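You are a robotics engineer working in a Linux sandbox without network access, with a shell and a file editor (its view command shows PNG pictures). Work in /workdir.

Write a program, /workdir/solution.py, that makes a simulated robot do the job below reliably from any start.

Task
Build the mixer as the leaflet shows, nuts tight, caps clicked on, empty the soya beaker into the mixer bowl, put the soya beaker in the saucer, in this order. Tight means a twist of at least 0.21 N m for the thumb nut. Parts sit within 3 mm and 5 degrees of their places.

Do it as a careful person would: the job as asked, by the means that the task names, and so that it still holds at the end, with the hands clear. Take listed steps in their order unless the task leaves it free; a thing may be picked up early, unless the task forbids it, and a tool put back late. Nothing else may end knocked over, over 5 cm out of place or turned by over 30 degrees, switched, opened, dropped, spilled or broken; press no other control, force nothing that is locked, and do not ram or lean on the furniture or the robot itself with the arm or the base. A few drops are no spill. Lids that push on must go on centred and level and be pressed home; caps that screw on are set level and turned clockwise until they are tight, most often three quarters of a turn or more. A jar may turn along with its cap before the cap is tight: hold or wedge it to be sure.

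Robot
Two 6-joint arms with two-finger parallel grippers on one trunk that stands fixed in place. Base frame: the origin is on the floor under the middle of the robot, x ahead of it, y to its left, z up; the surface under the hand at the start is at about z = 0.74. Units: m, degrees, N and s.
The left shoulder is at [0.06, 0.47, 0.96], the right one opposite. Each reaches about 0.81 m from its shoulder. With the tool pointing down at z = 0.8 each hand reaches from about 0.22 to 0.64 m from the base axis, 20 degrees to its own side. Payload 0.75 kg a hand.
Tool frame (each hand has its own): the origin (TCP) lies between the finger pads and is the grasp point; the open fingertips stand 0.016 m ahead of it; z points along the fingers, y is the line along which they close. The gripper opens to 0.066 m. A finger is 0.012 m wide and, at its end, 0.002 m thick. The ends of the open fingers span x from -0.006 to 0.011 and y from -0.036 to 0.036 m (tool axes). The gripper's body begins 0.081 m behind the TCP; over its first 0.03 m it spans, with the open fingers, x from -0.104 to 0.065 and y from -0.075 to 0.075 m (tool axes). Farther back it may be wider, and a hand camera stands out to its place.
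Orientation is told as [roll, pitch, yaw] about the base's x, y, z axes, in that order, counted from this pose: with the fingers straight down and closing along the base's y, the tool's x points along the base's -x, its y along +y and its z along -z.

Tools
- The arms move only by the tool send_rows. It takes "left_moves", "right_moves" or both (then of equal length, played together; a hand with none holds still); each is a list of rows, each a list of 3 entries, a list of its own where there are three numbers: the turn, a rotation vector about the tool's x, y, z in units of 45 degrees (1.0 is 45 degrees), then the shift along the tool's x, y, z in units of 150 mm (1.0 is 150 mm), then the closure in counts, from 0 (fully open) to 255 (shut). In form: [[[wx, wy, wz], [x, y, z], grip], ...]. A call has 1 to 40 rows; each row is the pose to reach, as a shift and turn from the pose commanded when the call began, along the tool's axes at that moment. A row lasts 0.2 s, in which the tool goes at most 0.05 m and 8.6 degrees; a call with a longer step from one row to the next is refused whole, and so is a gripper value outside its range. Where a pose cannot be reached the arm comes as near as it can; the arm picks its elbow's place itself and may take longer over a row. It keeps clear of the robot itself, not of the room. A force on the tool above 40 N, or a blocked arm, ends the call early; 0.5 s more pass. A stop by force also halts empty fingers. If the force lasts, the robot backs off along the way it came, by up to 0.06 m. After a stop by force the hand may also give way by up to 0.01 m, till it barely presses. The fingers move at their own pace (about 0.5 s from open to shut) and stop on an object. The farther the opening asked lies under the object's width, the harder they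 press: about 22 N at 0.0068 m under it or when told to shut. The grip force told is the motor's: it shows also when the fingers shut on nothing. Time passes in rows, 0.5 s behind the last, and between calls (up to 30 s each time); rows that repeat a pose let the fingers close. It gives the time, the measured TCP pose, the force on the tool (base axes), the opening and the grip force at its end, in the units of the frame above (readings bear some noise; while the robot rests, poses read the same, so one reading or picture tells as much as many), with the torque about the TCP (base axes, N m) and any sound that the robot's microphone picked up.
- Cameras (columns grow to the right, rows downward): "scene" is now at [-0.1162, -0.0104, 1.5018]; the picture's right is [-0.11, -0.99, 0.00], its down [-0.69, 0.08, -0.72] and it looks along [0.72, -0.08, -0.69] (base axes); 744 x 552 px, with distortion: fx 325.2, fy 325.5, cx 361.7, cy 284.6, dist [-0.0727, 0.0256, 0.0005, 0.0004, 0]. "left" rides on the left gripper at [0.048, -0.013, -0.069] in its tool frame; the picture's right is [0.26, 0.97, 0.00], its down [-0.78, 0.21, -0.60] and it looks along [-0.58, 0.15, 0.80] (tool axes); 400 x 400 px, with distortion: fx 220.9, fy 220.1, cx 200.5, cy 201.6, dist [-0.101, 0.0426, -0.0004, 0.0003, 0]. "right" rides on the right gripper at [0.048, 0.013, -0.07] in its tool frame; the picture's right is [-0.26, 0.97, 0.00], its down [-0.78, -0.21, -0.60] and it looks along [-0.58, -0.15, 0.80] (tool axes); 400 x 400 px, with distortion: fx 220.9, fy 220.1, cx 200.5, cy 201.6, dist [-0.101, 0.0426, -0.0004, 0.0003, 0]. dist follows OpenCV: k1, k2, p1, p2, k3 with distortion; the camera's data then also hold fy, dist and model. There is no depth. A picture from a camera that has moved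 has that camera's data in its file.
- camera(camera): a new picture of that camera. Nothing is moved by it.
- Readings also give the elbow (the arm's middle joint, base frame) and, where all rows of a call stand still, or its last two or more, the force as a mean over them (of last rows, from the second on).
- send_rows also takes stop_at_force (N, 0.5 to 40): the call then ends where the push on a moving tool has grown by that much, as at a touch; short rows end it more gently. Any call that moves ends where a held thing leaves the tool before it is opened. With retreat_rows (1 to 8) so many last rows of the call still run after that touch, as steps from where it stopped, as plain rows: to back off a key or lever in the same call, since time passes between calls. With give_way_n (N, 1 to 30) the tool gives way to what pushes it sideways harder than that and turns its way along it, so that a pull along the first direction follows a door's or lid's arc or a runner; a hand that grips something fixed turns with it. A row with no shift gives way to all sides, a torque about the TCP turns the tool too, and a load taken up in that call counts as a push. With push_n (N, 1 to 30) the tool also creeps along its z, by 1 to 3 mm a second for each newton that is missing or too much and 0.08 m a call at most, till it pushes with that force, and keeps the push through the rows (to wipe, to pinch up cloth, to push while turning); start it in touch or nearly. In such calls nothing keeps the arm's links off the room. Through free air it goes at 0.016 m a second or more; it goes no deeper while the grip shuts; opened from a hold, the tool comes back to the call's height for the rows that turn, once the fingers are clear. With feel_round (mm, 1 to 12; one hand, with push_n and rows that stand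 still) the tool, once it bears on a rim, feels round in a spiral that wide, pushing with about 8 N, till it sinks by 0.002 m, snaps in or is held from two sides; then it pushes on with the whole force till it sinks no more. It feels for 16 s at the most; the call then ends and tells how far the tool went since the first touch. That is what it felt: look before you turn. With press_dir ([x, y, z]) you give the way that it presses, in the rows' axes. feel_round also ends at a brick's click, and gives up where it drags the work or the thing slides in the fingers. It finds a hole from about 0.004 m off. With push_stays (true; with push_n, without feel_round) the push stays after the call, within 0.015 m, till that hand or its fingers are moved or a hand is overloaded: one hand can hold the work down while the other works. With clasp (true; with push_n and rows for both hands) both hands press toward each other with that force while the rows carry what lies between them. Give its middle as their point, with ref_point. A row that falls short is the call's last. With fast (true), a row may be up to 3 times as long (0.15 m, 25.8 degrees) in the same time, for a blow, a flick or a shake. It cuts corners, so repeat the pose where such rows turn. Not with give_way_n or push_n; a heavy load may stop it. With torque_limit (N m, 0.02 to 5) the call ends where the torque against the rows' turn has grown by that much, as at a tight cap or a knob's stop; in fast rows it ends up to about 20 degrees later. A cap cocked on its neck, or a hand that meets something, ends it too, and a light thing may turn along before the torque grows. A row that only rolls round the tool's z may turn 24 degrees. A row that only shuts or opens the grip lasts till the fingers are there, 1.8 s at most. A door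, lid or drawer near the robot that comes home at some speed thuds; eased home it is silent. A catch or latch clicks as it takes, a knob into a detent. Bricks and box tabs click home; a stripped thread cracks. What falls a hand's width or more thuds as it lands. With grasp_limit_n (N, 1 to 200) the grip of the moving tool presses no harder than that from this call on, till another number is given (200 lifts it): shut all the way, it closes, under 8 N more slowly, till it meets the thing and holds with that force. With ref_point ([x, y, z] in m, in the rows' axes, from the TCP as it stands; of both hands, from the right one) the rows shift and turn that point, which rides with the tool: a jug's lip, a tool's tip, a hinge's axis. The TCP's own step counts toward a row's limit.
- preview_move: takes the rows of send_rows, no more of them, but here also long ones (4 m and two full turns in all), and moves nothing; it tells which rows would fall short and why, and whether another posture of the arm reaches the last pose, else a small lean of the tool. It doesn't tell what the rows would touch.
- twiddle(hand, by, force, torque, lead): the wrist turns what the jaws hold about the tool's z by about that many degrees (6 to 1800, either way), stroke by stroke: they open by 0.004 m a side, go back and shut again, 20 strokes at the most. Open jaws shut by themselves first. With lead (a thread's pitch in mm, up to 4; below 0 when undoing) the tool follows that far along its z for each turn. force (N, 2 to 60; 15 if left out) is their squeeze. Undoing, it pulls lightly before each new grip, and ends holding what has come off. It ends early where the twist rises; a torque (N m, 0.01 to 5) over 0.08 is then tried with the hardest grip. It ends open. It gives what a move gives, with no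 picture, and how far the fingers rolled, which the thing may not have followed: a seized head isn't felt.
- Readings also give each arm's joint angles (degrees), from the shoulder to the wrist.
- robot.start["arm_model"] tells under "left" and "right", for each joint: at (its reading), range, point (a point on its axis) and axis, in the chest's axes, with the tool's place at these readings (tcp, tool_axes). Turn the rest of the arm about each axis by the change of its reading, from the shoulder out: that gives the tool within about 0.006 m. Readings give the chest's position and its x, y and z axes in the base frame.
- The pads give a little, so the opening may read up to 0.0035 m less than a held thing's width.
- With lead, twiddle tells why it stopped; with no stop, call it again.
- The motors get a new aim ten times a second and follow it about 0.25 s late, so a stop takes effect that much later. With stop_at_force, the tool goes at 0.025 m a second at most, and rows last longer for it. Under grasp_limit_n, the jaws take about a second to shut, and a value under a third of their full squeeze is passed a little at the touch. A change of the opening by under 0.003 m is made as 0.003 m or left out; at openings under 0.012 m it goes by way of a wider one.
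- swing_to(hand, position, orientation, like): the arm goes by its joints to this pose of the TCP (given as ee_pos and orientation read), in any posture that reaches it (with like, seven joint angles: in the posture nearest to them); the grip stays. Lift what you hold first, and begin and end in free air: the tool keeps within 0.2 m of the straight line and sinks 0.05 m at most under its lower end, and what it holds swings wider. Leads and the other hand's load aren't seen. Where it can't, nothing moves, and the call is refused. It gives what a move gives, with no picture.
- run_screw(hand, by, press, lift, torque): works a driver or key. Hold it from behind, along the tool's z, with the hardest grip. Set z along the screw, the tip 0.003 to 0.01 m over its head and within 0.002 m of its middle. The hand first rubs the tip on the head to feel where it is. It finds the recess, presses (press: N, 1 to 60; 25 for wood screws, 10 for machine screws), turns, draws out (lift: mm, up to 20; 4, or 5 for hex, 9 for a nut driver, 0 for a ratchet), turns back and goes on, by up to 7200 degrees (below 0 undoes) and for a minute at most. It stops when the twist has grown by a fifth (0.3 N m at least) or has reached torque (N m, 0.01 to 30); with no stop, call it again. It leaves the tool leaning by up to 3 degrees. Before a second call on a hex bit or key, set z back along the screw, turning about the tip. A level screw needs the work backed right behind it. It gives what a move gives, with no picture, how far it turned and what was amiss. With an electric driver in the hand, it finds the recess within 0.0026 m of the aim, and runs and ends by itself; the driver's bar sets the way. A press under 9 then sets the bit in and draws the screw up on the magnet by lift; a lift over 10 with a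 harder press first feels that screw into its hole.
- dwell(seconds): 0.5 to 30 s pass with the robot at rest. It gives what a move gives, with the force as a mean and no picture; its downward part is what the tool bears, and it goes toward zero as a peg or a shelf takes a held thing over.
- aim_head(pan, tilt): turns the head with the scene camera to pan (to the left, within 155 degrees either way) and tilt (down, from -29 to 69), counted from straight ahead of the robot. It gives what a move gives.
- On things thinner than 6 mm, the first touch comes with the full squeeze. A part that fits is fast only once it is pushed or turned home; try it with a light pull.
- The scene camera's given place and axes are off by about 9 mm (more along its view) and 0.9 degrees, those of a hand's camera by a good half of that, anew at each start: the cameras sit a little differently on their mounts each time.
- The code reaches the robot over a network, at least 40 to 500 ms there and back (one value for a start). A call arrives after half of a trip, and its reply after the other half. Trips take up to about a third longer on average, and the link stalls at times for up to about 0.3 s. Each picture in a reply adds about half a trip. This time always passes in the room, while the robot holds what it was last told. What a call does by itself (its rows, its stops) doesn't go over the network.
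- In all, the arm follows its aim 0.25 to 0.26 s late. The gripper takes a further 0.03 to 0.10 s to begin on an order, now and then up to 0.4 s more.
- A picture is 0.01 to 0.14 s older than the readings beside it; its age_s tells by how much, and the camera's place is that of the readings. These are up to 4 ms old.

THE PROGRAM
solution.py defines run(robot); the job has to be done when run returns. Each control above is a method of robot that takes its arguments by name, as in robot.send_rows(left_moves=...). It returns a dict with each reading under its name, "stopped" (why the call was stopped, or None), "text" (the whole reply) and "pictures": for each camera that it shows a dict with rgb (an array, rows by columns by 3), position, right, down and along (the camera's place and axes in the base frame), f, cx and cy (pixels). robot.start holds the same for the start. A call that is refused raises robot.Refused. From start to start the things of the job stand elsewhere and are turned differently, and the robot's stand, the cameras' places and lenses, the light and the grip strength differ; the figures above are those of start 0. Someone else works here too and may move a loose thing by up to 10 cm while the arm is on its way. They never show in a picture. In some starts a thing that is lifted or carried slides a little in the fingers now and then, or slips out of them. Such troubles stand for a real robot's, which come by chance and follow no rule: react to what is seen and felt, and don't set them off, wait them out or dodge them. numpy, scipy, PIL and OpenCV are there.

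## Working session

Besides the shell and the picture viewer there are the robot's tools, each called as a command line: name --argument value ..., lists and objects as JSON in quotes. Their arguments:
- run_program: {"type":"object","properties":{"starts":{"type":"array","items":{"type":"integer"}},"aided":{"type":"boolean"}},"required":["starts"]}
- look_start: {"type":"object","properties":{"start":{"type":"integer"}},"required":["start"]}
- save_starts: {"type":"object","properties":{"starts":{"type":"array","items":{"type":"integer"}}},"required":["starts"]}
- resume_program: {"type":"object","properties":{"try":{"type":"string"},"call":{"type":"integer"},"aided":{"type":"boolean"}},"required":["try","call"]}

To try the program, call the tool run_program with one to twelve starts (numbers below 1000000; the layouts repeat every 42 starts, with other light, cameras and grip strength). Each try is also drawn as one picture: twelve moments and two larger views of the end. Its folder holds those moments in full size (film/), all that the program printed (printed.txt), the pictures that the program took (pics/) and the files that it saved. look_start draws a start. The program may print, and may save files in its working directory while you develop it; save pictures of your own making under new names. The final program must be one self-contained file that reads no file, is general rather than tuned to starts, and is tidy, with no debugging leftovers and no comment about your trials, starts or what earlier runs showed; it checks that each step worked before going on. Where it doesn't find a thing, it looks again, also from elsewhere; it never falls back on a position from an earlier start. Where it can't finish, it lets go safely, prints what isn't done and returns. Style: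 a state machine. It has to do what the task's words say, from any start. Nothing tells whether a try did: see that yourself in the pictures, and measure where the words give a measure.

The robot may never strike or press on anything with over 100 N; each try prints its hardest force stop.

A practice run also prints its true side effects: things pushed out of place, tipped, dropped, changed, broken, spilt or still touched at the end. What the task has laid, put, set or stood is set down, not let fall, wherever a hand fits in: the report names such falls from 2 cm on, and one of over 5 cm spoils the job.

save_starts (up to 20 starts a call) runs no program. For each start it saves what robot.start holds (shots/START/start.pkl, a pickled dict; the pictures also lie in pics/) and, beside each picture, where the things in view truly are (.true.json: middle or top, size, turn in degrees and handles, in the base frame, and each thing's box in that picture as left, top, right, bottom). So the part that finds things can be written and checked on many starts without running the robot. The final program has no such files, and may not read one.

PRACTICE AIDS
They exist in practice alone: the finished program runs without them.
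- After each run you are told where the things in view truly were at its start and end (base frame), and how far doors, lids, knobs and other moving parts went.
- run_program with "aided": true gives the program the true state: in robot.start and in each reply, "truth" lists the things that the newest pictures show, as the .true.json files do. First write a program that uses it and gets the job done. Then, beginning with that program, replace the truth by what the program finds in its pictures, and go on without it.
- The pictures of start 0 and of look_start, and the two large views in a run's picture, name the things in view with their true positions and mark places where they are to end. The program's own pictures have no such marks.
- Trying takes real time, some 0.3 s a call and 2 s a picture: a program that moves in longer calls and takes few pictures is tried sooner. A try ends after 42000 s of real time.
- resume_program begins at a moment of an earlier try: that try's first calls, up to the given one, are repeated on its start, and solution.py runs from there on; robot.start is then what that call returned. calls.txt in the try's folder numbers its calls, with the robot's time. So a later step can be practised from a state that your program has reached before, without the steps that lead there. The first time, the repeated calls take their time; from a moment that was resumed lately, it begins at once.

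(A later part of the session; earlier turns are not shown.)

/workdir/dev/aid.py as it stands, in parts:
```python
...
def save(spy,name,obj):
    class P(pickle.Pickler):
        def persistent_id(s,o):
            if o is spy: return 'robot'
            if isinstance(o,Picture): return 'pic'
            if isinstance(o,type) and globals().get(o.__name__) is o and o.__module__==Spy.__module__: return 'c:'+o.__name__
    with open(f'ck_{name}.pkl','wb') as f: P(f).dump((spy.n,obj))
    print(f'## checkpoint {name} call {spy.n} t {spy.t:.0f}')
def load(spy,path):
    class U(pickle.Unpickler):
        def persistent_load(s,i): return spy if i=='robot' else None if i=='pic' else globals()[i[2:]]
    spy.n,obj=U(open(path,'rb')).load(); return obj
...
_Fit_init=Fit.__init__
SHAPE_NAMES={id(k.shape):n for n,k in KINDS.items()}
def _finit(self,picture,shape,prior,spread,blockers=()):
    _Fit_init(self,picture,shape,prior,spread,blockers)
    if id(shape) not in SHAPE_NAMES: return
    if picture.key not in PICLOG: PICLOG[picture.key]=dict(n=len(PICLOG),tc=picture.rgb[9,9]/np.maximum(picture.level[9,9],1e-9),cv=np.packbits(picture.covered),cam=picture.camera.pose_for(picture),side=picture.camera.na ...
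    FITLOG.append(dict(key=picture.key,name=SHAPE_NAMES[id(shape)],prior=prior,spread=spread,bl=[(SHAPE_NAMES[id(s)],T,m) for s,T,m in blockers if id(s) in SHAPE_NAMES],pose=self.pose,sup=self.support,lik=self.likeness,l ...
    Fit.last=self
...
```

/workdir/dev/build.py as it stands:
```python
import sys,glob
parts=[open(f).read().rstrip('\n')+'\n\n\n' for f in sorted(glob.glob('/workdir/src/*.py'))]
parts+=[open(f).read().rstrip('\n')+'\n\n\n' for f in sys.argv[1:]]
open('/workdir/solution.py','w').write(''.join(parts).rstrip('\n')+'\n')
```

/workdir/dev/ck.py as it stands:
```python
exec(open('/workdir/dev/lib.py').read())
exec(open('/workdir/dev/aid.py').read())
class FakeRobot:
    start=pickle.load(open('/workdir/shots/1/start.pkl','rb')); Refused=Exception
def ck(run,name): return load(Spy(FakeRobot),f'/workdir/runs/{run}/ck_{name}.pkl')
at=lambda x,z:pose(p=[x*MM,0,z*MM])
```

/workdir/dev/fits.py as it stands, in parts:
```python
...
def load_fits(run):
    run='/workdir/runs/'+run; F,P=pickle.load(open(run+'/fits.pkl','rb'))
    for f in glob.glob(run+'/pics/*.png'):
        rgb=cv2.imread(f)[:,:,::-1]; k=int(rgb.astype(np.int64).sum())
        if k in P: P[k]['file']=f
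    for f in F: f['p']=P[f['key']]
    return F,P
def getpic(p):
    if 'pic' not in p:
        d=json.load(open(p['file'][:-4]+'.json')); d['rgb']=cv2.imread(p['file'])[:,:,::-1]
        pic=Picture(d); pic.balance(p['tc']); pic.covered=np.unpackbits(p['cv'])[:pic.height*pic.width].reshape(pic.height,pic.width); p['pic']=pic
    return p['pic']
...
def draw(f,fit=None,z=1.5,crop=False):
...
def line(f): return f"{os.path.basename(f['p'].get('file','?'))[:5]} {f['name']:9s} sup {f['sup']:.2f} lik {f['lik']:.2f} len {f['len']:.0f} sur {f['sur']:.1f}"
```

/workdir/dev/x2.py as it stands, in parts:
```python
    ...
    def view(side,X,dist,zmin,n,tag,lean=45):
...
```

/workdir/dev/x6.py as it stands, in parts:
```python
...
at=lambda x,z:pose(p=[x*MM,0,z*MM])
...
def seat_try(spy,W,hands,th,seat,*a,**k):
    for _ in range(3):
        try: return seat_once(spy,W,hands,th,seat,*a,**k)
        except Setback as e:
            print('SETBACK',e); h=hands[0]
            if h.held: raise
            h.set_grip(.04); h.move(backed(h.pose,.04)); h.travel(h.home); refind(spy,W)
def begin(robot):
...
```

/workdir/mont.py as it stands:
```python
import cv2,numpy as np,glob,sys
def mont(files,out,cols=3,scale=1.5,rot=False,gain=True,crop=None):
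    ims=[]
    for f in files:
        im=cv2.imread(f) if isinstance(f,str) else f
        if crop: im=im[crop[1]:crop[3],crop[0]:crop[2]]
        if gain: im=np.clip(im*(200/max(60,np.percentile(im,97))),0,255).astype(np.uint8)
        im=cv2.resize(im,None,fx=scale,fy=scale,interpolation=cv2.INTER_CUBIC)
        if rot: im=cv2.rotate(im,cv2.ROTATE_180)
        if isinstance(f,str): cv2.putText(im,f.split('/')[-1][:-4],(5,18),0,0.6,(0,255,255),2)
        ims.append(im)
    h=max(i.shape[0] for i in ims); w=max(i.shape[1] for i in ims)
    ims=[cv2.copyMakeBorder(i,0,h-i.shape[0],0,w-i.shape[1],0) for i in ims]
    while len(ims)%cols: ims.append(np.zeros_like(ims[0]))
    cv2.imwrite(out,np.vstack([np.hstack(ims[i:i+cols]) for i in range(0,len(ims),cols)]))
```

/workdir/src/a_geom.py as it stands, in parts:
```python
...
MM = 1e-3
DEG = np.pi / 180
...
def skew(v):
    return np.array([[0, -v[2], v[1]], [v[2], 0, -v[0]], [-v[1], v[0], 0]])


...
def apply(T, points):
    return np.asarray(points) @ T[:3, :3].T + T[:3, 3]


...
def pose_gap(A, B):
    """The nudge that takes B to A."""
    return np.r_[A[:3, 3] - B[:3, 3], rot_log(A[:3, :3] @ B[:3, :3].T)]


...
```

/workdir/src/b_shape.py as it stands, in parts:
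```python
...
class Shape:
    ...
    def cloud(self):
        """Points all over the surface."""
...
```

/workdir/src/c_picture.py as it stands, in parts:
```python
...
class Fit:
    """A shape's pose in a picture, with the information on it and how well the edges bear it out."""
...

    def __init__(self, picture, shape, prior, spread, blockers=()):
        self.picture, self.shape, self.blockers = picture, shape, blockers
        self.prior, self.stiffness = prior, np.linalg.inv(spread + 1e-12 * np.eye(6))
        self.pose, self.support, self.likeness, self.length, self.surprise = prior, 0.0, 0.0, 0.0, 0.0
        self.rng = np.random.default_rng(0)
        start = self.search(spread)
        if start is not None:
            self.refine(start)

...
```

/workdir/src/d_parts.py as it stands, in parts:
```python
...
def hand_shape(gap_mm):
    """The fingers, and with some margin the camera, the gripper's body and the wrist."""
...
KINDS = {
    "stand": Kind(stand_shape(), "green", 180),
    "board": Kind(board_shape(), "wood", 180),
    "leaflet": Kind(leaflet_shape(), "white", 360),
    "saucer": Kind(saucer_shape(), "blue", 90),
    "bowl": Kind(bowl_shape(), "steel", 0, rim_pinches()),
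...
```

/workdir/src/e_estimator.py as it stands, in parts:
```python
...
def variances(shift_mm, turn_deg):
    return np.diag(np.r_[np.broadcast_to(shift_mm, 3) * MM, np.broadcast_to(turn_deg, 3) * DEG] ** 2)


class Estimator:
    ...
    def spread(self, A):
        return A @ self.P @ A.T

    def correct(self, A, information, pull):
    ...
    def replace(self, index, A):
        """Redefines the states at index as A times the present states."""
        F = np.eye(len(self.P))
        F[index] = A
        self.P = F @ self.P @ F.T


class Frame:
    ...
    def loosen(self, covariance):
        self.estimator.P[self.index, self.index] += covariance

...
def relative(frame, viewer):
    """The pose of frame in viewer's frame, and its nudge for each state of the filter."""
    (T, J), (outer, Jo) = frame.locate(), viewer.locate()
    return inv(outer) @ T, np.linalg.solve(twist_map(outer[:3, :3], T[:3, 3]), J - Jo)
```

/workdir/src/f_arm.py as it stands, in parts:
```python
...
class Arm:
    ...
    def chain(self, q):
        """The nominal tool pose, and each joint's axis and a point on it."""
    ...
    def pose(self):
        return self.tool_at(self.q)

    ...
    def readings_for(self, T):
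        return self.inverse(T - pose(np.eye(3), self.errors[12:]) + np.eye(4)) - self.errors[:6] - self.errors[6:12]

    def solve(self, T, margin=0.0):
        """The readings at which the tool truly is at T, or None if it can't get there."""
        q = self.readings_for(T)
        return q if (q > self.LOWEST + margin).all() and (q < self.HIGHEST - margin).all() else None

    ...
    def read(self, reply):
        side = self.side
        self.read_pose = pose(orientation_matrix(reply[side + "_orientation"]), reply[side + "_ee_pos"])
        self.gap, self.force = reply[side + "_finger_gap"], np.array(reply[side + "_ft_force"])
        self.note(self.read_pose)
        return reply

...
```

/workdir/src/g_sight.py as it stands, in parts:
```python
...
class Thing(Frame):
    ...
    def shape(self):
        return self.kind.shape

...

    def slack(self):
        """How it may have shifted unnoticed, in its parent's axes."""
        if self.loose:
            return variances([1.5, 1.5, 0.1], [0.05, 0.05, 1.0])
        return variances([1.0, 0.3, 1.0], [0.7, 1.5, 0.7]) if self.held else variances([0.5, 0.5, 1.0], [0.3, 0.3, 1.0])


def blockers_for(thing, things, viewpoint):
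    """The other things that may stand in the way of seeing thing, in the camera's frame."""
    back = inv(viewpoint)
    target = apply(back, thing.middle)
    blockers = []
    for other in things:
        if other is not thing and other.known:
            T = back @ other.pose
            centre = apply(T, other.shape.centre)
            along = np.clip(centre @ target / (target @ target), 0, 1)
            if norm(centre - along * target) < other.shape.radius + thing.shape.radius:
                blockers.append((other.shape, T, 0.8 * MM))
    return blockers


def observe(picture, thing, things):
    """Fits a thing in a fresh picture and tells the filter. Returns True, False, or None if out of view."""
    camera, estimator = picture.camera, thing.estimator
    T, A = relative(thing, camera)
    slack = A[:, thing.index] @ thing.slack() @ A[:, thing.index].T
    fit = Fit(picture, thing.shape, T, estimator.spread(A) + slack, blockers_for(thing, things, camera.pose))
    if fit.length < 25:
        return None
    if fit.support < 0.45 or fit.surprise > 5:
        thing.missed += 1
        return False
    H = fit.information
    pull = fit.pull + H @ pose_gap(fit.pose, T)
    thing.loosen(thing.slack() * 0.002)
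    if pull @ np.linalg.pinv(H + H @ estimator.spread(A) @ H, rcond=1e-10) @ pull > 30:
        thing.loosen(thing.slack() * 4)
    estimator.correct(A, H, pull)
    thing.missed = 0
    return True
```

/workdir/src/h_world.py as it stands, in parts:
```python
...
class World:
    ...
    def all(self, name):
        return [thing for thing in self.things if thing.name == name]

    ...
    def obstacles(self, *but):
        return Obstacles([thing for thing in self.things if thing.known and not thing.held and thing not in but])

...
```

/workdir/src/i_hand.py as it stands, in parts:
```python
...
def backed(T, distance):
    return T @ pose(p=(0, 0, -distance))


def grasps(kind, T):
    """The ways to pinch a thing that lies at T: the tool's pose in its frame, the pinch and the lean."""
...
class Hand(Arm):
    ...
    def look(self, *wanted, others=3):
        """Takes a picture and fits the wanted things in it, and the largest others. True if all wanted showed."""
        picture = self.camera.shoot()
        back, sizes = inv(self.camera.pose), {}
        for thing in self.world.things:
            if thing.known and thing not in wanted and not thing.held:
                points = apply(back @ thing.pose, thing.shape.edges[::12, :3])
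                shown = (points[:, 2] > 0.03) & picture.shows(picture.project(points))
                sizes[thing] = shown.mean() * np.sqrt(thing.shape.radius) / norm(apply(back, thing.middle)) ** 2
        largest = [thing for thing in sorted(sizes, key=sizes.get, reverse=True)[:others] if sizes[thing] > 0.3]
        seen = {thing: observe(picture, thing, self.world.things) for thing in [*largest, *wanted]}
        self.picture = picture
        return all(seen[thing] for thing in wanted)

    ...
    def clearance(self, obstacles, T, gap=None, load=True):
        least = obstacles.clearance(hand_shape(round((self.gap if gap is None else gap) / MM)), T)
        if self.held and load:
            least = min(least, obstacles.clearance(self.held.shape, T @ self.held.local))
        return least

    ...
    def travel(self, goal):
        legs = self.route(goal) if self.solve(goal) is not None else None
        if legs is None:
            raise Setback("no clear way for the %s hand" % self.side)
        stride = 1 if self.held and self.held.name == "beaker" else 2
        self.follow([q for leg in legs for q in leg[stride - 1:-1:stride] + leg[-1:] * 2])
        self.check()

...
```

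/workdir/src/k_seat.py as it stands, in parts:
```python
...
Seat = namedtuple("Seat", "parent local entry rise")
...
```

```bash
cd /workdir && cat > t29.py <<'E'
exec(open('/workdir/dev/lib.py').read())
np.set_printoptions(precision=1)
Ts=pickle.load(open('runs/031_start1/lim.pkl','rb'))
for nm,sh in(('hand',hand_shape(66)),):
  best=[]
  for X in np.arange(.10,.22,.005):
    for Z in np.arange(.78,.92,.005):
        d=[]
        for T in Ts:
            p=apply(T,sh.cloud); a,b=p[:,0]-X,p[:,2]-Z
            d.append(np.where((a>0)&(b>0),np.hypot(a,b),np.maximum(a,b)).min())
        d=np.array(d); best.append((d.max()-np.percentile(d,20),X,Z,d.max(),np.median(d),d.min()))
  best.sort(); print(np.array(best[:6])*1e3)
_,X,Z=best[0][:3]
for T in Ts:
    p=apply(T,sh.cloud); a,b=p[:,0]-X,p[:,2]-Z; d=np.where((a>0)&(b>0),np.hypot(a,b),np.maximum(a,b)); k=d.argmin()
    if abs(d[k]-best[0][4])>.008: print(T[:3,3]*1e3,round(d[k]*1e3),sh.cloud[k]*1e3)
E
python t29.py
```

```text
[[ 34.8 215.  850.   -0.4 -24.2 -72.8]
 [ 35.2 190.  870.    1.1 -28.2 -58.7]
 [ 35.2 195.  875.   -3.9 -33.2 -63.7]
 [ 35.2 200.  880.   -8.9 -38.2 -68.7]
 [ 35.2 205.  885.  -13.9 -43.2 -73.7]
 [ 35.2 210.  890.  -18.9 -48.2 -78.7]]
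[304.  -64.2 763.4] -41 [-108.   48.  -76.]
[ 166.5 -107.1  852. ] -12 [ -0.9 -33.   16. ]
[ 224.  -297.9  799.2] -33 [ 13.6 -44.9  -7. ]
[ 230.  -412.2  843.3] -10 [-5.8 34.4  2.2]
[242.  -55.6 765.9] -46 [  1.6  75.  -37.8]
[229.  -91.7 783.1] -36 [ -8. -75. -40.]
[ 154.  -360.2  854.2] -8 [ -0.9 -33.   16. ]
[ 195.  -166.9  852.7] -13 [ -0.9 -33.   16. ]
[ 205.  -258.6  822. ] -34 [  9. -33.  16.]
[173.9 -66.4 852. ] -14 [ -0.9 -33.   16. ]
[134.9 -67.7 852. ] -12 [ -0.9 -33.   16. ]
[208.  -89.2 852.4] -14 [-0.9 33.  16. ]
[ 175.  -250.8  853.1] -13 [ -0.9 -33.   16. ]
[ 342.  -333.5  784.2] -51 [-108.    74.7 -127.1]
[ 192.9 -177.9  853. ] -13 [-0.9 33.  16. ]
[215.  -18.4 796.9] -34 [ 15.1 -48.3 -14.7]
[ 284.  -285.7  767.9] -73 [-108.    74.7 -121.2]
[ 160.2 -182.5  853. ] -13 [ -0.9 -33.   16. ]
[ 296.  -148.5  831.5] -41 [-108.    53.3  -76. ]
[ 207.  -214.5  768.9] -42 [ 17.5  75.  -34. ]
[ 239.  -365.6  827.3] -11 [-108.  -80.  -76.]
[ 246.  -418.4  846.9] -1 [ -5.4 -39.5   0.7]
[ 195.  -266.9  760. ] -46 [ 9. 33. 16.]
[158.2 -58.1 853. ] -11 [ -0.9 -33.   16. ]
[ 210.  -416.8  807.6] -35 [ 9. 33. 16.]
[ 229.  -186.2  772.3] -39 [ 23. -75. -39.]
[ 165.6 -207.2  853. ] -13 [ -0.9 -33.   16. ]
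[ 177.1 -102.9  851. ] -11 [ -0.9 -33.   16. ]
[ 241.  -364.2  846.3] -6 [ -5.4 -39.5   0.7]
[ 145.9 -122.   853. ] -13 [ -0.9 -33.   16. ]
[ 239.  -416.8  784.6] -42 [ -8.  75. -40.]
[ 164.4 -190.3  852. ] -12 [ -0.9 -33.   16. ]
[ 260.  -334.7  767.3] -37 [-108.    37.3  -76. ]
[ 311.  -345.5  834.9] -38 [-108.  -80.  -76.]
[ 130.8 -161.8  853. ] -13 [ -0.9 -33.   16. ]
[ 170.  -362.7  854.5] -7 [ -0.9 -33.   16. ]
[ 227.  -205.2  792. ] -35 [ -8.   65.9 -40. ]
[ 253.  -271.5  780.2] -41 [-37.9  80.  -76. ]
[ 261.  -447.8  792.3] 0 [-28.  54. -56.]
[235.5 -92.1 772. ] -33 [-108.  -80.  -76.]
[ 187.6 -134.3  852. ] -14 [-0.9 33.  16. ]
```

```bash
cd /workdir && cat > t29.py <<'E'
exec(open('/workdir/dev/lib.py').read())
np.set_printoptions(precision=0)
Ts=pickle.load(open('runs/031_start1/lim.pkl','rb'))
sh=hand_shape(66)
for X,Z,r in((.18,.837,.19),(.185,.837,.185),(.19,.84,.18)):
  d=[]
  for T in Ts:
    p=apply(T,sh.corners); p=apply(T,sh.cloud)
    a=np.minimum(p[:,0]-X,np.hypot(p[:,0]-.06,p[:,1]+.47)-r); b=p[:,2]-Z
    d.append(np.maximum(a,b).min())
  print(np.sort(d)*1e3)
  print(np.array([Ts[i][:3,3] for i in np.argsort(d)[-4:]])*1e3)
E
python t29.py
```

```text
[-49. -44. -43. -43. -41. -28. -26. -25. -25. -23. -22. -22. -20. -19. -19. -18. -16. -15. -14. -14. -13. -13. -13. -12. -11. -11. -10. -10.  -9.  -9.  -9.  -9.  -7.  -6.  -6.  -6.  -3.
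  -2.  -2.  -2.  -1.  -1.  -1.  -1.  -1.  -1.  -0.   0.   0.   0.   0.   0.   0.   0.   0.   0.   0.   1.   1.   1.   1.   1.   1.   2.   2.   3.   3.   5.   6.   8.]
[[ 237. -104.  795.]
 [ 154. -360.  854.]
 [ 170. -363.  855.]
 [ 241. -364.  846.]]
[-50. -39. -39. -38. -36. -28. -27. -26. -25. -24. -23. -22. -20. -19. -19. -18. -17. -17. -16. -16. -16. -14. -13. -13. -11. -11. -11. -11. -11. -10.  -9.  -9.  -9.  -7.  -7.  -6.  -6.
  -6.  -5.  -5.  -4.  -3.  -3.  -3.  -3.  -3.  -2.  -2.  -1.  -1.  -1.  -1.  -1.  -0.  -0.   0.   0.   0.   0.   0.   0.   0.   1.   1.   1.   2.   2.   5.   6.  12.]
[[ 177. -103.  851.]
 [ 154. -360.  854.]
 [ 170. -363.  855.]
 [ 241. -364.  846.]]
[-53. -37. -37. -36. -34. -31. -31. -29. -28. -27. -25. -24. -23. -23. -22. -22. -22. -21. -21. -19. -19. -16. -16. -16. -14. -14. -13. -13. -12. -12. -12. -11. -11. -11. -10. -10.  -9.
  -8.  -8.  -8.  -7.  -7.  -7.  -7.  -6.  -6.  -6.  -6.  -5.  -5.  -5.  -4.  -4.  -4.  -3.  -3.  -3.  -3.  -3.  -3.  -3.  -2.  -2.  -2.  -1.  -1.  -1.   2.   3.  13.]
[[ 177. -103.  851.]
 [ 154. -360.  854.]
 [ 170. -363.  855.]
 [ 241. -364.  846.]]
```

```bash
cd /workdir && python - <<'E'
s=open('src/i_hand.py').read()
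s=s.replace('''        least = obstacles.clearance(hand_shape(round((self.gap if gap is None else gap) / MM)), T)
''','''        shape = hand_shape(round((self.gap if gap is None else gap) / MM))
        least = obstacles.clearance(shape, T)
        if T[0, 3] < 0.42 and T[2, 3] < 1.0:
            x, y, z = apply(self.chain(self.readings_for(T))[0], shape.cloud).T
            ahead_of_trunk = np.minimum(x - 0.19, np.hypot(x - 0.06, np.abs(y) - 0.47) - 0.195)
            least = min(least, np.maximum(ahead_of_trunk, z - 0.845).min())
''')
open('src/i_hand.py','w').write(s)
E
cat > dev/y.py <<'E'
@guarded
def run(robot):
    spy,W,L,R=begin(robot); S=W['stand']
    seat_try(spy,W,[L],W['bowl'],Seat(S,at(0,14),.006,.006),'bowl'); L.travel(L.home); save(spy,'bowl',(W,L,R))
    seat_try(spy,W,[R],W['paddle'],Seat(W['bowl'],at(0,4),.016,.016),'paddle'); save(spy,'paddle',(W,L,R))
    for k,(th,x) in enumerate(zip(W.all('sleeve')[::-1],(-125,125))):
        seat_try(spy,W,[R],th,Seat(S,at(x,14),.123,.123),f'sleeve{k}'); save(spy,f'sleeve{k}',(W,L,R))
    seat_try(spy,W,[R],W['bridge'],Seat(S,at(0,109),.028,.044),'bridge'); save(spy,'bridge',(W,L,R))
E
python dev/build.py dev/aid.py dev/x6.py dev/y.py
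```

```text
(no output)
```

run_program --starts '[1]' --aided true

```text
start 1: the program ran to its end; ended at 241 s after 141 calls; force stops 0; side effects: sm bowl is still touched; picture: runs/032_start1/film.png
truly, at the start (base frame, m): mixer stand middle [0.44, -0.045, 0.808], turned -90.0 degrees; mixer bowl middle [0.573, 0.257, 0.776], turned 89.0 degrees; mixer paddle middle [0.53, -0.303, 0.807], turned 82.0 degrees; mixer bridge middle [0.264, -0.048, 0.745], turned -90.0 degrees; long sleeve middle [0.319, -0.241, 0.795], turned -94.0 degrees; long sleeve middle [0.314, -0.301, 0.795], turned -94.0 degrees; shaft bush middle [0.443, -0.451, 0.75], turned 144.0 degrees; mixer crank middle [0.286, -0.558, 0.757], turned 137.0 degrees; thumb nut middle [0.316, -0.392, 0.755], turned -27.0 degrees; thumb nut middle [0.531, -0.506, 0.747], turned 65.0 degrees; shaft cap middle [0.329, -0.099, 0.748], turned 1.0 degrees; crank cap middle [0.416, -0.391, 0.751], turned 17.0 degrees; soya beaker middle [0.316, 0.16, 0.783], turned 166.0 degrees; saucer top [0.297, 0.333, 0.744], turned 33.0 degrees; saucer middle [0.297, 0.333, 0.746], turned 33.0 degrees; peg board middle [0.285, -0.314, 0.753], turned -94.0 degrees
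truly, at the end (base frame, m): mixer stand middle [0.44, -0.045, 0.808], turned -90.0 degrees; mixer bowl middle [0.441, -0.042, 0.794], turned 40.0 degrees; mixer paddle middle [0.53, -0.303, 0.807], turned 82.0 degrees; mixer bridge middle [0.264, -0.048, 0.745], turned -90.0 degrees; long sleeve middle [0.319, -0.241, 0.795], turned -94.0 degrees; long sleeve middle [0.314, -0.301, 0.795], turned -94.0 degrees; shaft bush middle [0.443, -0.451, 0.75], turned 144.0 degrees; mixer crank middle [0.286, -0.558, 0.757], turned 137.0 degrees; thumb nut middle [0.316, -0.392, 0.755], turned -27.0 degrees; thumb nut middle [0.531, -0.506, 0.747], turned 65.0 degrees; shaft cap middle [0.329, -0.099, 0.748], turned 1.0 degrees; crank cap middle [0.416, -0.391, 0.751], turned 17.0 degrees; soya beaker middle [0.316, 0.16, 0.783], turned 166.0 degrees; saucer top [0.297, 0.333, 0.744], turned 33.0 degrees; peg board middle [0.285, -0.314, 0.753], turned -94.0 degrees; saucer middle [0.297, 0.333, 0.746], turned 33.0 degrees
## checkpoint init call 29 t 42
bowl plan left 0.09 q1 [-65.  46.  66.  14.  54.  32.] lean 15
 gap 0.0026 in hand p [ 2.39 65.25 83.94] axis [ -0.06  14.95 -55.32] sd [
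 over rel [ 2.5   1.28 13.28] lean [-0.06 -0.08] yaw 135.3 in hand p [ 2.39 65.25 83.94] axis [ -0.06  14.95 -55.32] sd [
   peck off [0. 0.] at [ 1.56 -0.85] sank -3.3 F [ 2.7 -6.8 10.9]
   peck off [0. 0.] at [ 0.12 -0.86] sank -3.9 F [-4.5  7.5  3.9]
   peck off [1.2 0. ] at [ 1.76 -2.32] sank -5.0 F [ 4.6 -8.1  9.1]
   peck off [-1.2  0. ] at [ 0.69 -2.55] sank -4.0 F [ 2.1 -5.4  8.5]
   peck off [0.6  1.04] at [ 2.06 -2.25] sank -3.9 F [-1.7  3.   4.3]
   peck off [-0.6  -1.04] at [ 0.67 -2.64] sank -3.3 F [  5.1 -11.8   8.1]
   peck off [-0.6   1.04] at [0.73 1.11] sank -2.9 F [-0.5  3.8  0.9]
   peck off [ 0.6  -1.04] at [ 1.62 -2.57] sank -3.0 F [  5.4 -12.5   7.1]
   peck off [0. 0.] at [ 0.13 -1.63] sank -2.9 F [-4.8  7.1  0.9]
   peck off [1.99 1.15] at [ 2.56 -0.82] sank -3.8 F [-6.3 10.3  0.6]
   peck off [-2.22  0.6 ] at [-0.3  -1.99] sank -3.1 F [ 2.9 -8.6  6.1]
   peck off [ 1.15 -1.99] at [ 1.27 -1.97] sank 1.1 F [ 1.7 -2.5  2. ]
   peck off [0.6  2.22] at [-0.25  1.57] sank 1.5 F [-4.9 10.3 -0.1]
   peck off [-1.99 -1.15] at [-3.14 -0.86] sank 3.0 F [-4.1  7.  -0.5]
   peck off [ 2.22 -0.6 ] at [1.15 0.01] sank 3.2 F [-5.1  9.1 -0.7]
   peck off [-1.15  1.99] at [-0.66  0.87] sank 0.5 F [ 0.7 -1.8  1.5]
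   peck off [-0.6  -2.22] at [ 0.29 -2.18] sank 1.2 F [-5.6 11.8 -2.7]
                ~~~~~~~~~^^^^^^^^^^^^^^^^^^^^^^^^^^^^
  File "solution.py", line 1681, in seat_once
    return finish(spy,F,tag,plan.pinch.width)
  File "solution.py", line 1684, in finish
    if not F.find_way_in(F.seat.entry): raise RuntimeError('not in')
                                        ^^^^^^^^^^^^^^^^^^^^^^^^^^^^
RuntimeError: not in
```

```bash
cd /workdir && cat > t30.py <<'E'
exec(open('/workdir/dev/fits.py').read())
F,P=load_fits(sys.argv[1]); nm=sys.argv[2]
sel=[f for f in F if f['name']==nm]
for i,f in enumerate(sel): print(i,line(f))
idx=[int(a) for a in sys.argv[3:]]
if idx:
    ims=[draw(sel[i],z=1.2) for i in idx]
    cv2.imwrite('v/a.png',np.vstack([np.hstack(ims[k:k+2]) for k in range(0,len(ims),2)]))
E
python t30.py 032_start1 bowl 3 4 5 7
```

```text
0 023_l bowl      sup 0.88 lik 0.38 len 792 sur 2.4
1 026_l bowl      sup 0.88 lik 0.44 len 787 sur 1.5
2 032_r bowl      sup 0.87 lik 0.31 len 501 sur 3.0
3 038_l bowl      sup 0.80 lik 0.47 len 1105 sur 2.5
4 040_l bowl      sup 0.75 lik 0.45 len 1194 sur 0.9
5 046_l bowl      sup 0.41 lik 0.43 len 982 sur 3.1
6 049_l bowl      sup 0.28 lik 0.42 len 846 sur 3.7
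7 051_l bowl      sup 0.28 lik 0.44 len 841 sur 3.5
8 059_l bowl      sup 0.39 lik 0.44 len 828 sur 4.1
9 076_l bowl      sup 0.36 lik 0.44 len 856 sur 3.7
10 092_l bowl      sup 0.39 lik 0.45 len 914 sur 3.7
11 107_l bowl      sup 0.43 lik 0.44 len 893 sur 4.1
12 119_l bowl      sup 0.39 lik 0.44 len 880 sur 3.9
13 133_l bowl      sup 0.50 lik 0.34 len 837 sur 2.9
14 147_l bowl      sup 0.55 lik 0.39 len 822 sur 3.1
15 158_l bowl      sup 0.64 lik 0.39 len 848 sur 3.9
16 170_l bowl      sup 0.47 lik 0.40 len 893 sur 2.5
```

View /workdir/v/a.png

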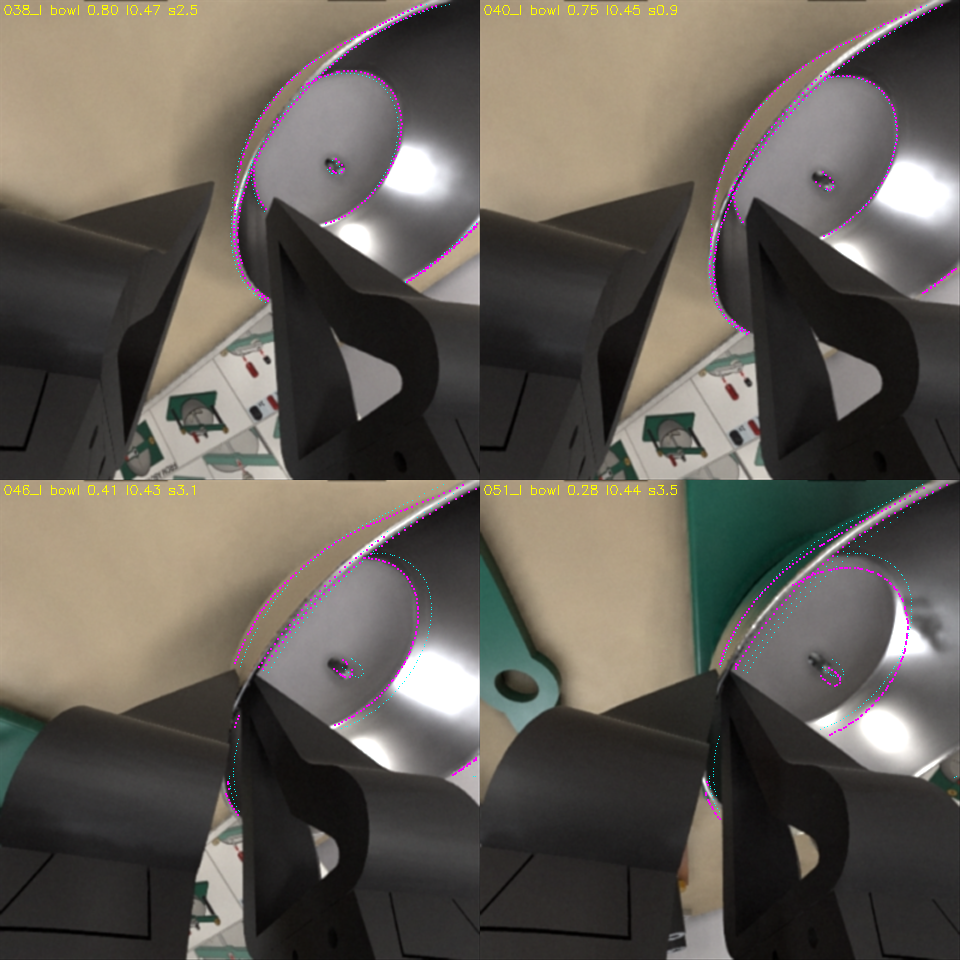

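```bash
cd /workdir && python - <<'E'
s=open('src/g_sight.py').read()
a=s.index("    def slack(self):"); b=s.index("def blockers_for")
s=s[:a]+'''    def slack(self):
        """How it may have shifted unnoticed, in its parent's axes."""
        if self.loose:
            return variances([1.5, 1.5, 0.1], [0.05, 0.05, 1.0])
        if not self.held:
            return variances([0.5, 0.5, 1.0], [0.3, 0.3, 1.0])
        A = np.eye(6)
        A[:3, 3:] = skew([0, 0, 8 * MM] - self.local[:3, 3])
        return A @ variances([0.7, 0.2, 0.7], [1.5 if self.name == "bowl" else 0.6, 1.5, 0.6]) @ A.T


'''+s[b:]
a=s.index("def observe(")
s=s[:a]+'''def observe(picture, thing, things, wanted=True):
    """Fits a thing in a fresh picture and tells the filter. Returns True, False, or None if out of view."""
    camera, estimator = picture.camera, thing.estimator
    T, A = relative(thing, camera)
    slack = A[:, thing.index] @ thing.slack() @ A[:, thing.index].T
    blockers = blockers_for(thing, things, camera.pose)
    fit = Fit(picture, thing.shape, T, estimator.spread(A) + slack, blockers)
    if fit.length < 25:
        return None
    if wanted and fit.support < 0.7:
        wide = Fit(picture, thing.shape, T, estimator.spread(A) + 12 * slack, blockers)
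        fit = wide if wide.support > fit.support + 0.1 and wide.length > 0.7 * fit.length else fit
    if fit.support < 0.45 or fit.surprise > 5:
        thing.missed += 1
        return False
    H = fit.information
    pull = fit.pull + H @ pose_gap(fit.pose, T)
    for share in (0.3 if thing.held else 0.002, 1, 4, 12):
        thing.loosen(thing.slack() * share)
        if pull @ np.linalg.pinv(H + H @ estimator.spread(A) @ H, rcond=1e-10) @ pull < 25:
            break
    estimator.correct(A, H, pull)
    thing.missed = 0
    return True
'''
open('src/g_sight.py','w').write(s)
s=open('src/i_hand.py').read()
s=s.replace("observe(picture, thing, self.world.things) for","observe(picture, thing, self.world.things, thing in wanted) for")
open('src/i_hand.py','w').write(s)
E
cat > t31.py <<'E'
exec(open('/workdir/dev/fits.py').read())
F,P=load_fits('032_start1')
sel=[f for f in F if f['name']=='bowl']
np.set_printoptions(precision=1)
ims=[]
for i in (5,6,7,8,12,15):
    f=sel[i]; T=f['prior']; A=np.eye(6); piv=np.array([0,.02,.09]); A[:3,3:]=skew(piv-T[:3,3])
    fit=Fit(getpic(f['p']),KINDS['bowl'].shape,T,f['spread']+A@variances(1,4)@A.T,[(KINDS[n].shape,T,m) for n,T,m in f['bl']])
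    g=pose_gap(fit.pose,T); print(line(f),fit.support,g[:3]*1e3,g[3:]/DEG)
    if i in(5,7): ims.append(draw(f,fit,z=1.2))
cv2.imwrite('v/a.png',np.hstack(ims))
E
python t31.py
```

```text
046_l bowl      sup 0.41 lik 0.43 len 982 sur 3.1 0.5629637797377732 [-6.4 -1.   3.6] [ 1.1 -2.2  0. ]
049_l bowl      sup 0.28 lik 0.42 len 846 sur 3.7 0.26047978008249806 [1.8 7.4 7.9] [-5.3  1.9  1.8]
051_l bowl      sup 0.28 lik 0.44 len 841 sur 3.5 0.3312131657624245 [11.9 11.9  0.6] [-6.9  7.4  3.9]
059_l bowl      sup 0.39 lik 0.44 len 828 sur 4.1 0.7528168789897447 [-4.4 -2.6  8. ] [-0.2 -0.5 -0. ]
119_l bowl      sup 0.39 lik 0.44 len 880 sur 3.9 0.7687728970442403 [-5.2 -1.5  9.5] [-0.6 -1.1  0.3]
158_l bowl      sup 0.64 lik 0.39 len 848 sur 3.9 0.7379049455805013 [-3.6 -1.1  4.7] [-0.8 -2.5 -1. ]
```

View /workdir/v/a.png

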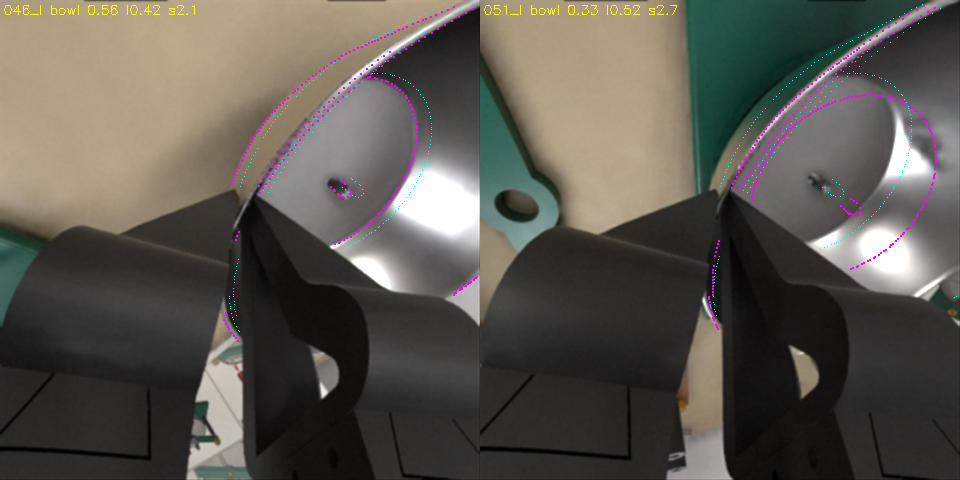

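```bash
cd /workdir && python - <<'E'
s=open('src/g_sight.py').read()
s=s.replace('''        return A @ variances([0.7, 0.2, 0.7], [1.5 if self.name == "bowl" else 0.6, 1.5, 0.6]) @ A.T
''','''        slide = np.r_[self.parent.pose[2, :3] * [1, 0, 1], 0, 0, 0] * 1.5 * MM
        return A @ variances([0.5, 0.2, 0.5], [0.6, 1.3, 0.6]) @ A.T + np.outer(slide, slide)
''')
s=s.replace('''    if wanted and fit.support < 0.7:
        wide = Fit(picture, thing.shape, T, estimator.spread(A) + 12 * slack, blockers)
        fit = wide if wide.support > fit.support + 0.1 and wide.length > 0.7 * fit.length else fit
''','''    for seed in range(1, 5):
        if wanted and fit.support < 0.7:
            wide = Fit(picture, thing.shape, T, estimator.spread(A) + 4 * seed * slack, blockers, seed)
            fit = wide if wide.support > fit.support + 0.08 and wide.length > 0.7 * fit.length else fit
''')
open('src/g_sight.py','w').write(s)
s=open('src/c_picture.py').read()
s=s.replace("spread, blockers=()):\n        self.picture, self.shape, self.b","spread, blockers=(), seed=0):\n        self.picture, self.shape, self.b").replace("default_rng(0)","default_rng(seed)")
open('src/c_picture.py','w').write(s)
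s=open('dev/aid.py').read()
s=s.replace("def _finit(self,picture,shape,prior,spread,blockers=()):\n    _Fit_init(self,picture,shape,prior,spread,blockers)","def _finit(self,picture,shape,prior,spread,blockers=(),seed=0):\n    _Fit_init(self,picture,shape,prior,spread,blockers,seed)").replace("sur=self.surprise))","sur=self.surprise,seed=seed))")
open('dev/aid.py','w').write(s)
s=open('dev/fits.py').read()
s=s.replace("for n,T,m in f['bl']])\ndef draw","for n,T,m in f['bl']],f.get('seed',0))\ndef draw")
open('dev/fits.py','w').write(s)
E
python dev/build.py dev/aid.py dev/x6.py dev/y.py
```

```text
(no output)
```

run_program --starts '[1]' --aided true

```text
start 1: the program ran to its end; ended at 365 s after 215 calls; force stops 0; side effects: none; picture: runs/033_start1/film.png
truly, at the start (base frame, m): mixer stand middle [0.44, -0.045, 0.808], turned -90.0 degrees; mixer bowl middle [0.573, 0.257, 0.776], turned 89.0 degrees; mixer paddle middle [0.53, -0.303, 0.807], turned 82.0 degrees; mixer bridge middle [0.264, -0.048, 0.745], turned -90.0 degrees; long sleeve middle [0.319, -0.241, 0.795], turned -94.0 degrees; long sleeve middle [0.314, -0.301, 0.795], turned -94.0 degrees; shaft bush middle [0.443, -0.451, 0.75], turned 144.0 degrees; mixer crank middle [0.286, -0.558, 0.757], turned 137.0 degrees; thumb nut middle [0.316, -0.392, 0.755], turned -27.0 degrees; thumb nut middle [0.531, -0.506, 0.747], turned 65.0 degrees; shaft cap middle [0.329, -0.099, 0.748], turned 1.0 degrees; crank cap middle [0.416, -0.391, 0.751], turned 17.0 degrees; soya beaker middle [0.316, 0.16, 0.783], turned 166.0 degrees; saucer top [0.297, 0.333, 0.744], turned 33.0 degrees; saucer middle [0.297, 0.333, 0.746], turned 33.0 degrees; peg board middle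 [0.285, -0.314, 0.753], turned -94.0 degrees
truly, at the end (base frame, m): mixer stand middle [0.44, -0.045, 0.808], turned -90.0 degrees; mixer bowl middle [0.439, -0.043, 0.79], turned 45.0 degrees; mixer paddle middle [0.439, -0.043, 0.825], turned 133.0 degrees; mixer bridge middle [0.264, -0.048, 0.745], turned -90.0 degrees; long sleeve middle [0.44, -0.17, 0.801], turned -94.0 degrees; long sleeve middle [0.44, 0.08, 0.801], turned 14.0 degrees; shaft bush middle [0.443, -0.451, 0.75], turned 144.0 degrees; mixer crank middle [0.286, -0.558, 0.757], turned 137.0 degrees; thumb nut middle [0.315, -0.394, 0.755], turned -27.0 degrees; thumb nut middle [0.531, -0.506, 0.747], turned 65.0 degrees; shaft cap middle [0.329, -0.099, 0.748], turned 1.0 degrees; crank cap middle [0.416, -0.391, 0.751], turned 17.0 degrees; soya beaker middle [0.316, 0.16, 0.783], turned 166.0 degrees; saucer top [0.297, 0.333, 0.744], turned 33.0 degrees; peg board middle [0.283, -0.316, 0.753], turned -93.0 degrees; leaflet middle [0.762, -0.081, 0.873], turned -88.0 degrees
nd p [-54.03   1.61  56.21] axis [ 41.1   -1.13 -39.91] s
   peck off [0. 0.] at [ 1.22 -0.07] sank 1.7 F [3.6 9.7 7.5]
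   peck off [0. 0.] at [2.12 1.22] sank 2.0 F [2.6 5.2 1.4]
   peck off [1.2 0. ] at [ 1.21 -0.42] sank 1.0 F [0.4 0.3 0.1]
   peck off [-1.2  0. ] at [-1.7   1.08] sank 1.8 F [ -6.8 -13.4  -3.8]
   peck off [0.6  1.04] at [2.26 0.54] sank 1.8 F [ 6.7 18.1  5.1]
   peck off [-0.6  -1.04] at [0.18 0.03] sank 1.4 F [ 4.9 13.4  2.8]
   peck off [-0.6   1.04] at [-0.5   1.21] sank 1.5 F [-2.1 -6.3 -0.4]
   peck off [ 0.6  -1.04] at [ 2.74 -0.37] sank 1.4 F [ 5.9 14.9  5.6]
   peck off [0. 0.] at [-0.63  1.39] sank 0.3 F [ -6.4 -15.3  -3.5]
   peck off [1.99 1.15] at [3.2  0.67] sank 1.3 F [1.6 3.5 2.4]
   peck off [-2.22  0.6 ] at [-1.86  2.51] sank -4.4 F [ -7.1 -18.1  -3. ]
   peck off [ 1.15 -1.99] at [-1.24 -4.52] sank 11.7 F [-2.1 -5.8 -2.6]
 bottom True rel [ 3.23 -0.33 -1.05] lean [-0.88  0.45] yaw 105.1 [-2.3 -4.6 -0.7]
 look True rel [-0.13  0.36 -0.57] lean [-0.38  0.02] yaw 105.4 in hand p [-60.25   1.28  48.4 ] axis [ 45.31  -0.8  -35.07] s
 look True rel [-0.2   0.03 -0.51] lean [-0.06  0.05] yaw 105.3
   TRUE long sleeve [ 196. -122.] z [  8. 103.] tilt 0 yaw -4
   TRUE long sleeve [-125.    0.] z [ 14. 109.] tilt 0 yaw 104
## checkpoint sleeve0 call 186 t 312
sleeve1 plan right 0.01 q1 [39. 36. 82. -3. 64. 70.] lean 0
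 gap 0.0182 in hand p [ 1.73  0.17 78.52] axis [ -0.42  -0.05 -57.3 ] sd [
 over rel [ -3.28   0.83 129.77] lean [ 0.35 -0.35] yaw 0.5 in hand p [ 1.68  0.37 78.65] axis [ -0.42  -0.16 -57.3 ] sd [
   peck off [0. 0.] at [-0.2  -0.69] sank 7.3 F [-0.1  0.5 -0.4]
 bottom True rel [ 0.67 -0.51  0.68] lean [-0.44  0.46] yaw 0.2 [-5.3 -4.7 -1.8]
 look True rel [ 0.15 -0.48  0.36] lean [-0.61  0.01] yaw 0.1 in hand p [ 1.02  0.35 78.85] axis [  0.03  -0.08 -57.3 ] sd [
 look True rel [ 0.33 -0.47  0.05] lean [-0.12 -0.26] yaw 0.1
   TRUE long sleeve [125.   0.] z [ 14. 109.] tilt 0 yaw -4
   TRUE long sleeve [-125.    0.] z [ 14. 109.] tilt 0 yaw 104
## checkpoint sleeve1 call 215 t 364
  File "solution.py", line 1702, in seat_try
    try: return seat_once(spy,W,hands,th,seat,*a,**k)
                ~~~~~~~~~^^^^^^^^^^^^^^^^^^^^^^^^^^^^
  File "solution.py", line 1688, in seat_once
    h=plan.hand; print(tag,'plan',h.side,round(plan.cost,2),'q1',np.round(h.solve(plan.target@plan.grasp)/DEG),'lean',round(angle_between(plan.grasp[:3,2],-UP)/DEG))
      ^^^^^^^^^
AttributeError: 'NoneType' object has no attribute 'hand'
```

```bash
cd /workdir && head -24 runs/033_start1/printed.txt | cut -c1-170; cat > t29.py <<'E'
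exec(open('/workdir/dev/ck.py').read())
W,L,R=ck('033_start1','sleeve1')
b=W['bridge']; print(b.pose[:3,3]*1e3)
around=W.obstacles(b)
for g,p,l in grasps(b.kind,b.pose):
    T=b.pose@g
    for h in (L,R):
      if h.solve(T) is not None and h.clearance(around,T,.062,False)>-.004: print(h.side,np.round(p.closing,2),l,np.round(h.solve(T)/DEG),round(h.clearance(around,T,.062,False)*1e3,1),[ (h.solve(backed(T,d)) is not None, round(h.clearance(around,backed(T,d),.062,False)*1e3), round(h.clearance(W.obstacles(),backed(T,d),.062,False)*1e3)) for d in (.02,.04,.06)])
E
python t29.py | head -20
```

```text
## checkpoint init call 29 t 42
bowl plan left 0.09 q1 [-64.  47.  66.  14.  54.  32.] lean 15
 gap 0.0026 in hand p [-0.55 62.65 86.02] axis [ -0.45  15.62 -55.13] sd [
 over rel [-1.11  0.51 11.23] lean [ 0.56 -0.08] yaw 133.5 in hand p [-0.51 60.76 85.27] axis [ -0.93  16.05 -55.  ] sd [
   peck off [0. 0.] at [-2.29  1.62] sank 6.0 F [ 2.6 -5.4 -2.2]
 bottom True rel [-2.45 -2.76 -0.71] lean [ 1.58 -0.18] yaw 133.7 [-1.8  4.2 -3.6]
 look True rel [-1.09 -3.4  -0.81] lean [ 1.35 -0.61] yaw 133.8 in hand p [-0.64 61.3  84.68] axis [ -0.69  15.61 -55.13] sd [
 look True rel [-1.32 -3.46 -0.73] lean [-0.09 -0.03] yaw 133.8
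   TRUE mixer bowl [-1. -2.] z [14. 86.] tilt 0 yaw 133
## checkpoint bowl call 59 t 93
paddle plan right 0.13 q1 [  54.   48.   55.  -18.   73. -104.] lean 15
 gap 0.0112 in hand p [-21.8    0.29  95.1 ] axis [ 14.34  -0.15 -55.48] s
 over rel [-1.73  0.93 19.08] lean [-0.92 -0.49] yaw 89.4 in hand p [-21.79   0.31  95.24] axis [ 14.31  -0.18 -55.48] s
   peck off [0. 0.] at [1.45 1.81] sank -1.4 F [ 7.9 11.   7.7]
   peck off [0. 0.] at [0.97 1.39] sank -1.1 F [ 6.9 10.2  6.4]
   peck off [1.2 0. ] at [ 0.63 -3.67] sank 5.7 F [-3.1 -3.1 -3.3]
 bottom True rel [-0.18 -2.41  1.14] lean [-0.86 -0.66] yaw 89.7 [ 2.1  2.6 -3.1]
 look True rel [ 1.49 -1.08  0.45] lean [-0.95 -0.43] yaw 89.2 in hand p [-21.72   0.55  94.96] axis [ 14.31  -0.34 -55.48] s
 look True rel [ 1.88 -0.99  1.55] lean [-0.71 -0.75] yaw 89.3
   TRUE mixer paddle [-2. -1.] z [ 18. 151.] tilt 0 yaw -137
## checkpoint paddle call 100 t 161
sleeve0 plan right 1.49 q1 [  65.   59.   49.  -48.   50. -105.] lean 45
 gap 0.0185 in hand p [-53.94   1.37  56.2 ] axis [ 41.17  -0.98 -39.84] s
 over rel [ -2.2    0.65 127.39] lean [ 0.22 -0.21] yaw 103.9 in hand p [-54.03   1.61  56.21] axis [ 41.1   -1.13 -39.91] s
[262.78 -47.47 739.83]
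right [-0.26 -0.97  0.  ] 24 [67. 59. 56. -7. 90. -6.] -3.7 [(True, 5, 5), (True, 8, 8), (True, 12, 12)]
```

```bash
cd /workdir && cat > dev/lay.py <<'E'
import json,glob,numpy as np
NAMES={'mixer stand':'stand','mixer bowl':'bowl','mixer paddle':'paddle','mixer bridge':'bridge','long sleeve':'sleeve','shaft bush':'bush','mixer crank':'crank','thumb nut':'nut','shaft cap':'shaft cap','crank cap':'crank cap','soya beaker':'beaker','saucer':'saucer','peg board':'board'}
def layout(s):
    out=[]
    for f in sorted(glob.glob(f'/workdir/shots/{s}/**/*.true.json',recursive=True)):
        d=json.load(open(f)); d=d if isinstance(d,list) else [v for v in d.values() if isinstance(v,list)][0]
        for t in d:
            if 'centre' in t and not any(o['name']==t['name'] and o['centre']==t['centre'] for o in out): out.append(t)
    return out
if __name__=='__main__':
    for s in range(42):
        L=layout(s); g=lambda n:[t for t in L if t['name']==n][0]
        f=lambda n,y=1:'%3d,%4d'%tuple(np.array(g(n)['centre'][:2])*1e3)+(',%4d'%g(n)['yaw'] if y else '')
        print('%2d'%s,len(L),'S',f('mixer stand'),'Br',f('mixer bridge'),'Bk',f('soya beaker',0),'Sa',f('saucer',0),'Bo',f('mixer bowl',0),'P',f('mixer paddle',0),'Bd',f('peg board'))
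E
python dev/lay.py
```

```text
 0 15 S 556, -17,-105 Br 347, -82, -88 Bk 392, 174 Sa 392, 325 Bo 595, 292 P 564,-292 Bd 404,-355, -74
 1 15 S 440, -45, -90 Br 264, -48, -90 Bk 316, 160 Sa 297, 333 Bo 573, 257 P 530,-303 Bd 285,-314, -94
 2 15 S 568, -73,-103 Br 298,-133, -89 Bk 388,  19 Sa 356, 249 Bo 581, 228 P 560,-376 Bd 329,-402, -86
 3 15 S 512, -20,  72 Br 347,-100, -90 Bk 306, 110 Sa 314, 233 Bo 568, 318 P 558,-305 Bd 347,-421, -98
 4 15 S 462, -37,-177 Br 249, -60, -93 Bk 339, 101 Sa 298, 249 Bo 538, 262 P 550,-383 Bd 296,-391, -78Traceback (most recent call last):
  File "/workdir/dev/lay.py", line 14, in <module>
    print('%2d'%s,len(L),'S',f('mixer stand'),'Br',f('mixer bridge'),'Bk',f('soya beaker',0),'Sa',f('saucer',0),'Bo',f('mixer bowl',0),'P',f('mixer paddle',0),'Bd',f('peg board'))
                                                                                                                                                                    ~^^^^^^^^^^^^^
  File "/workdir/dev/lay.py", line 13, in <lambda>
    f=lambda n,y=1:'%3d,%4d'%tuple(np.array(g(n)['centre'][:2])*1e3)+(',%4d'%g(n)['yaw'] if y else '')
                                            ~^^^
  File "/workdir/dev/lay.py", line 12, in <lambda>
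    L=layout(s); g=lambda n:[t for t in L if t['name']==n][0]
                            ~~~~~~~~~~~~~~~~~~~~~~~~~~~~~~^^^
IndexError: list index out of range
```

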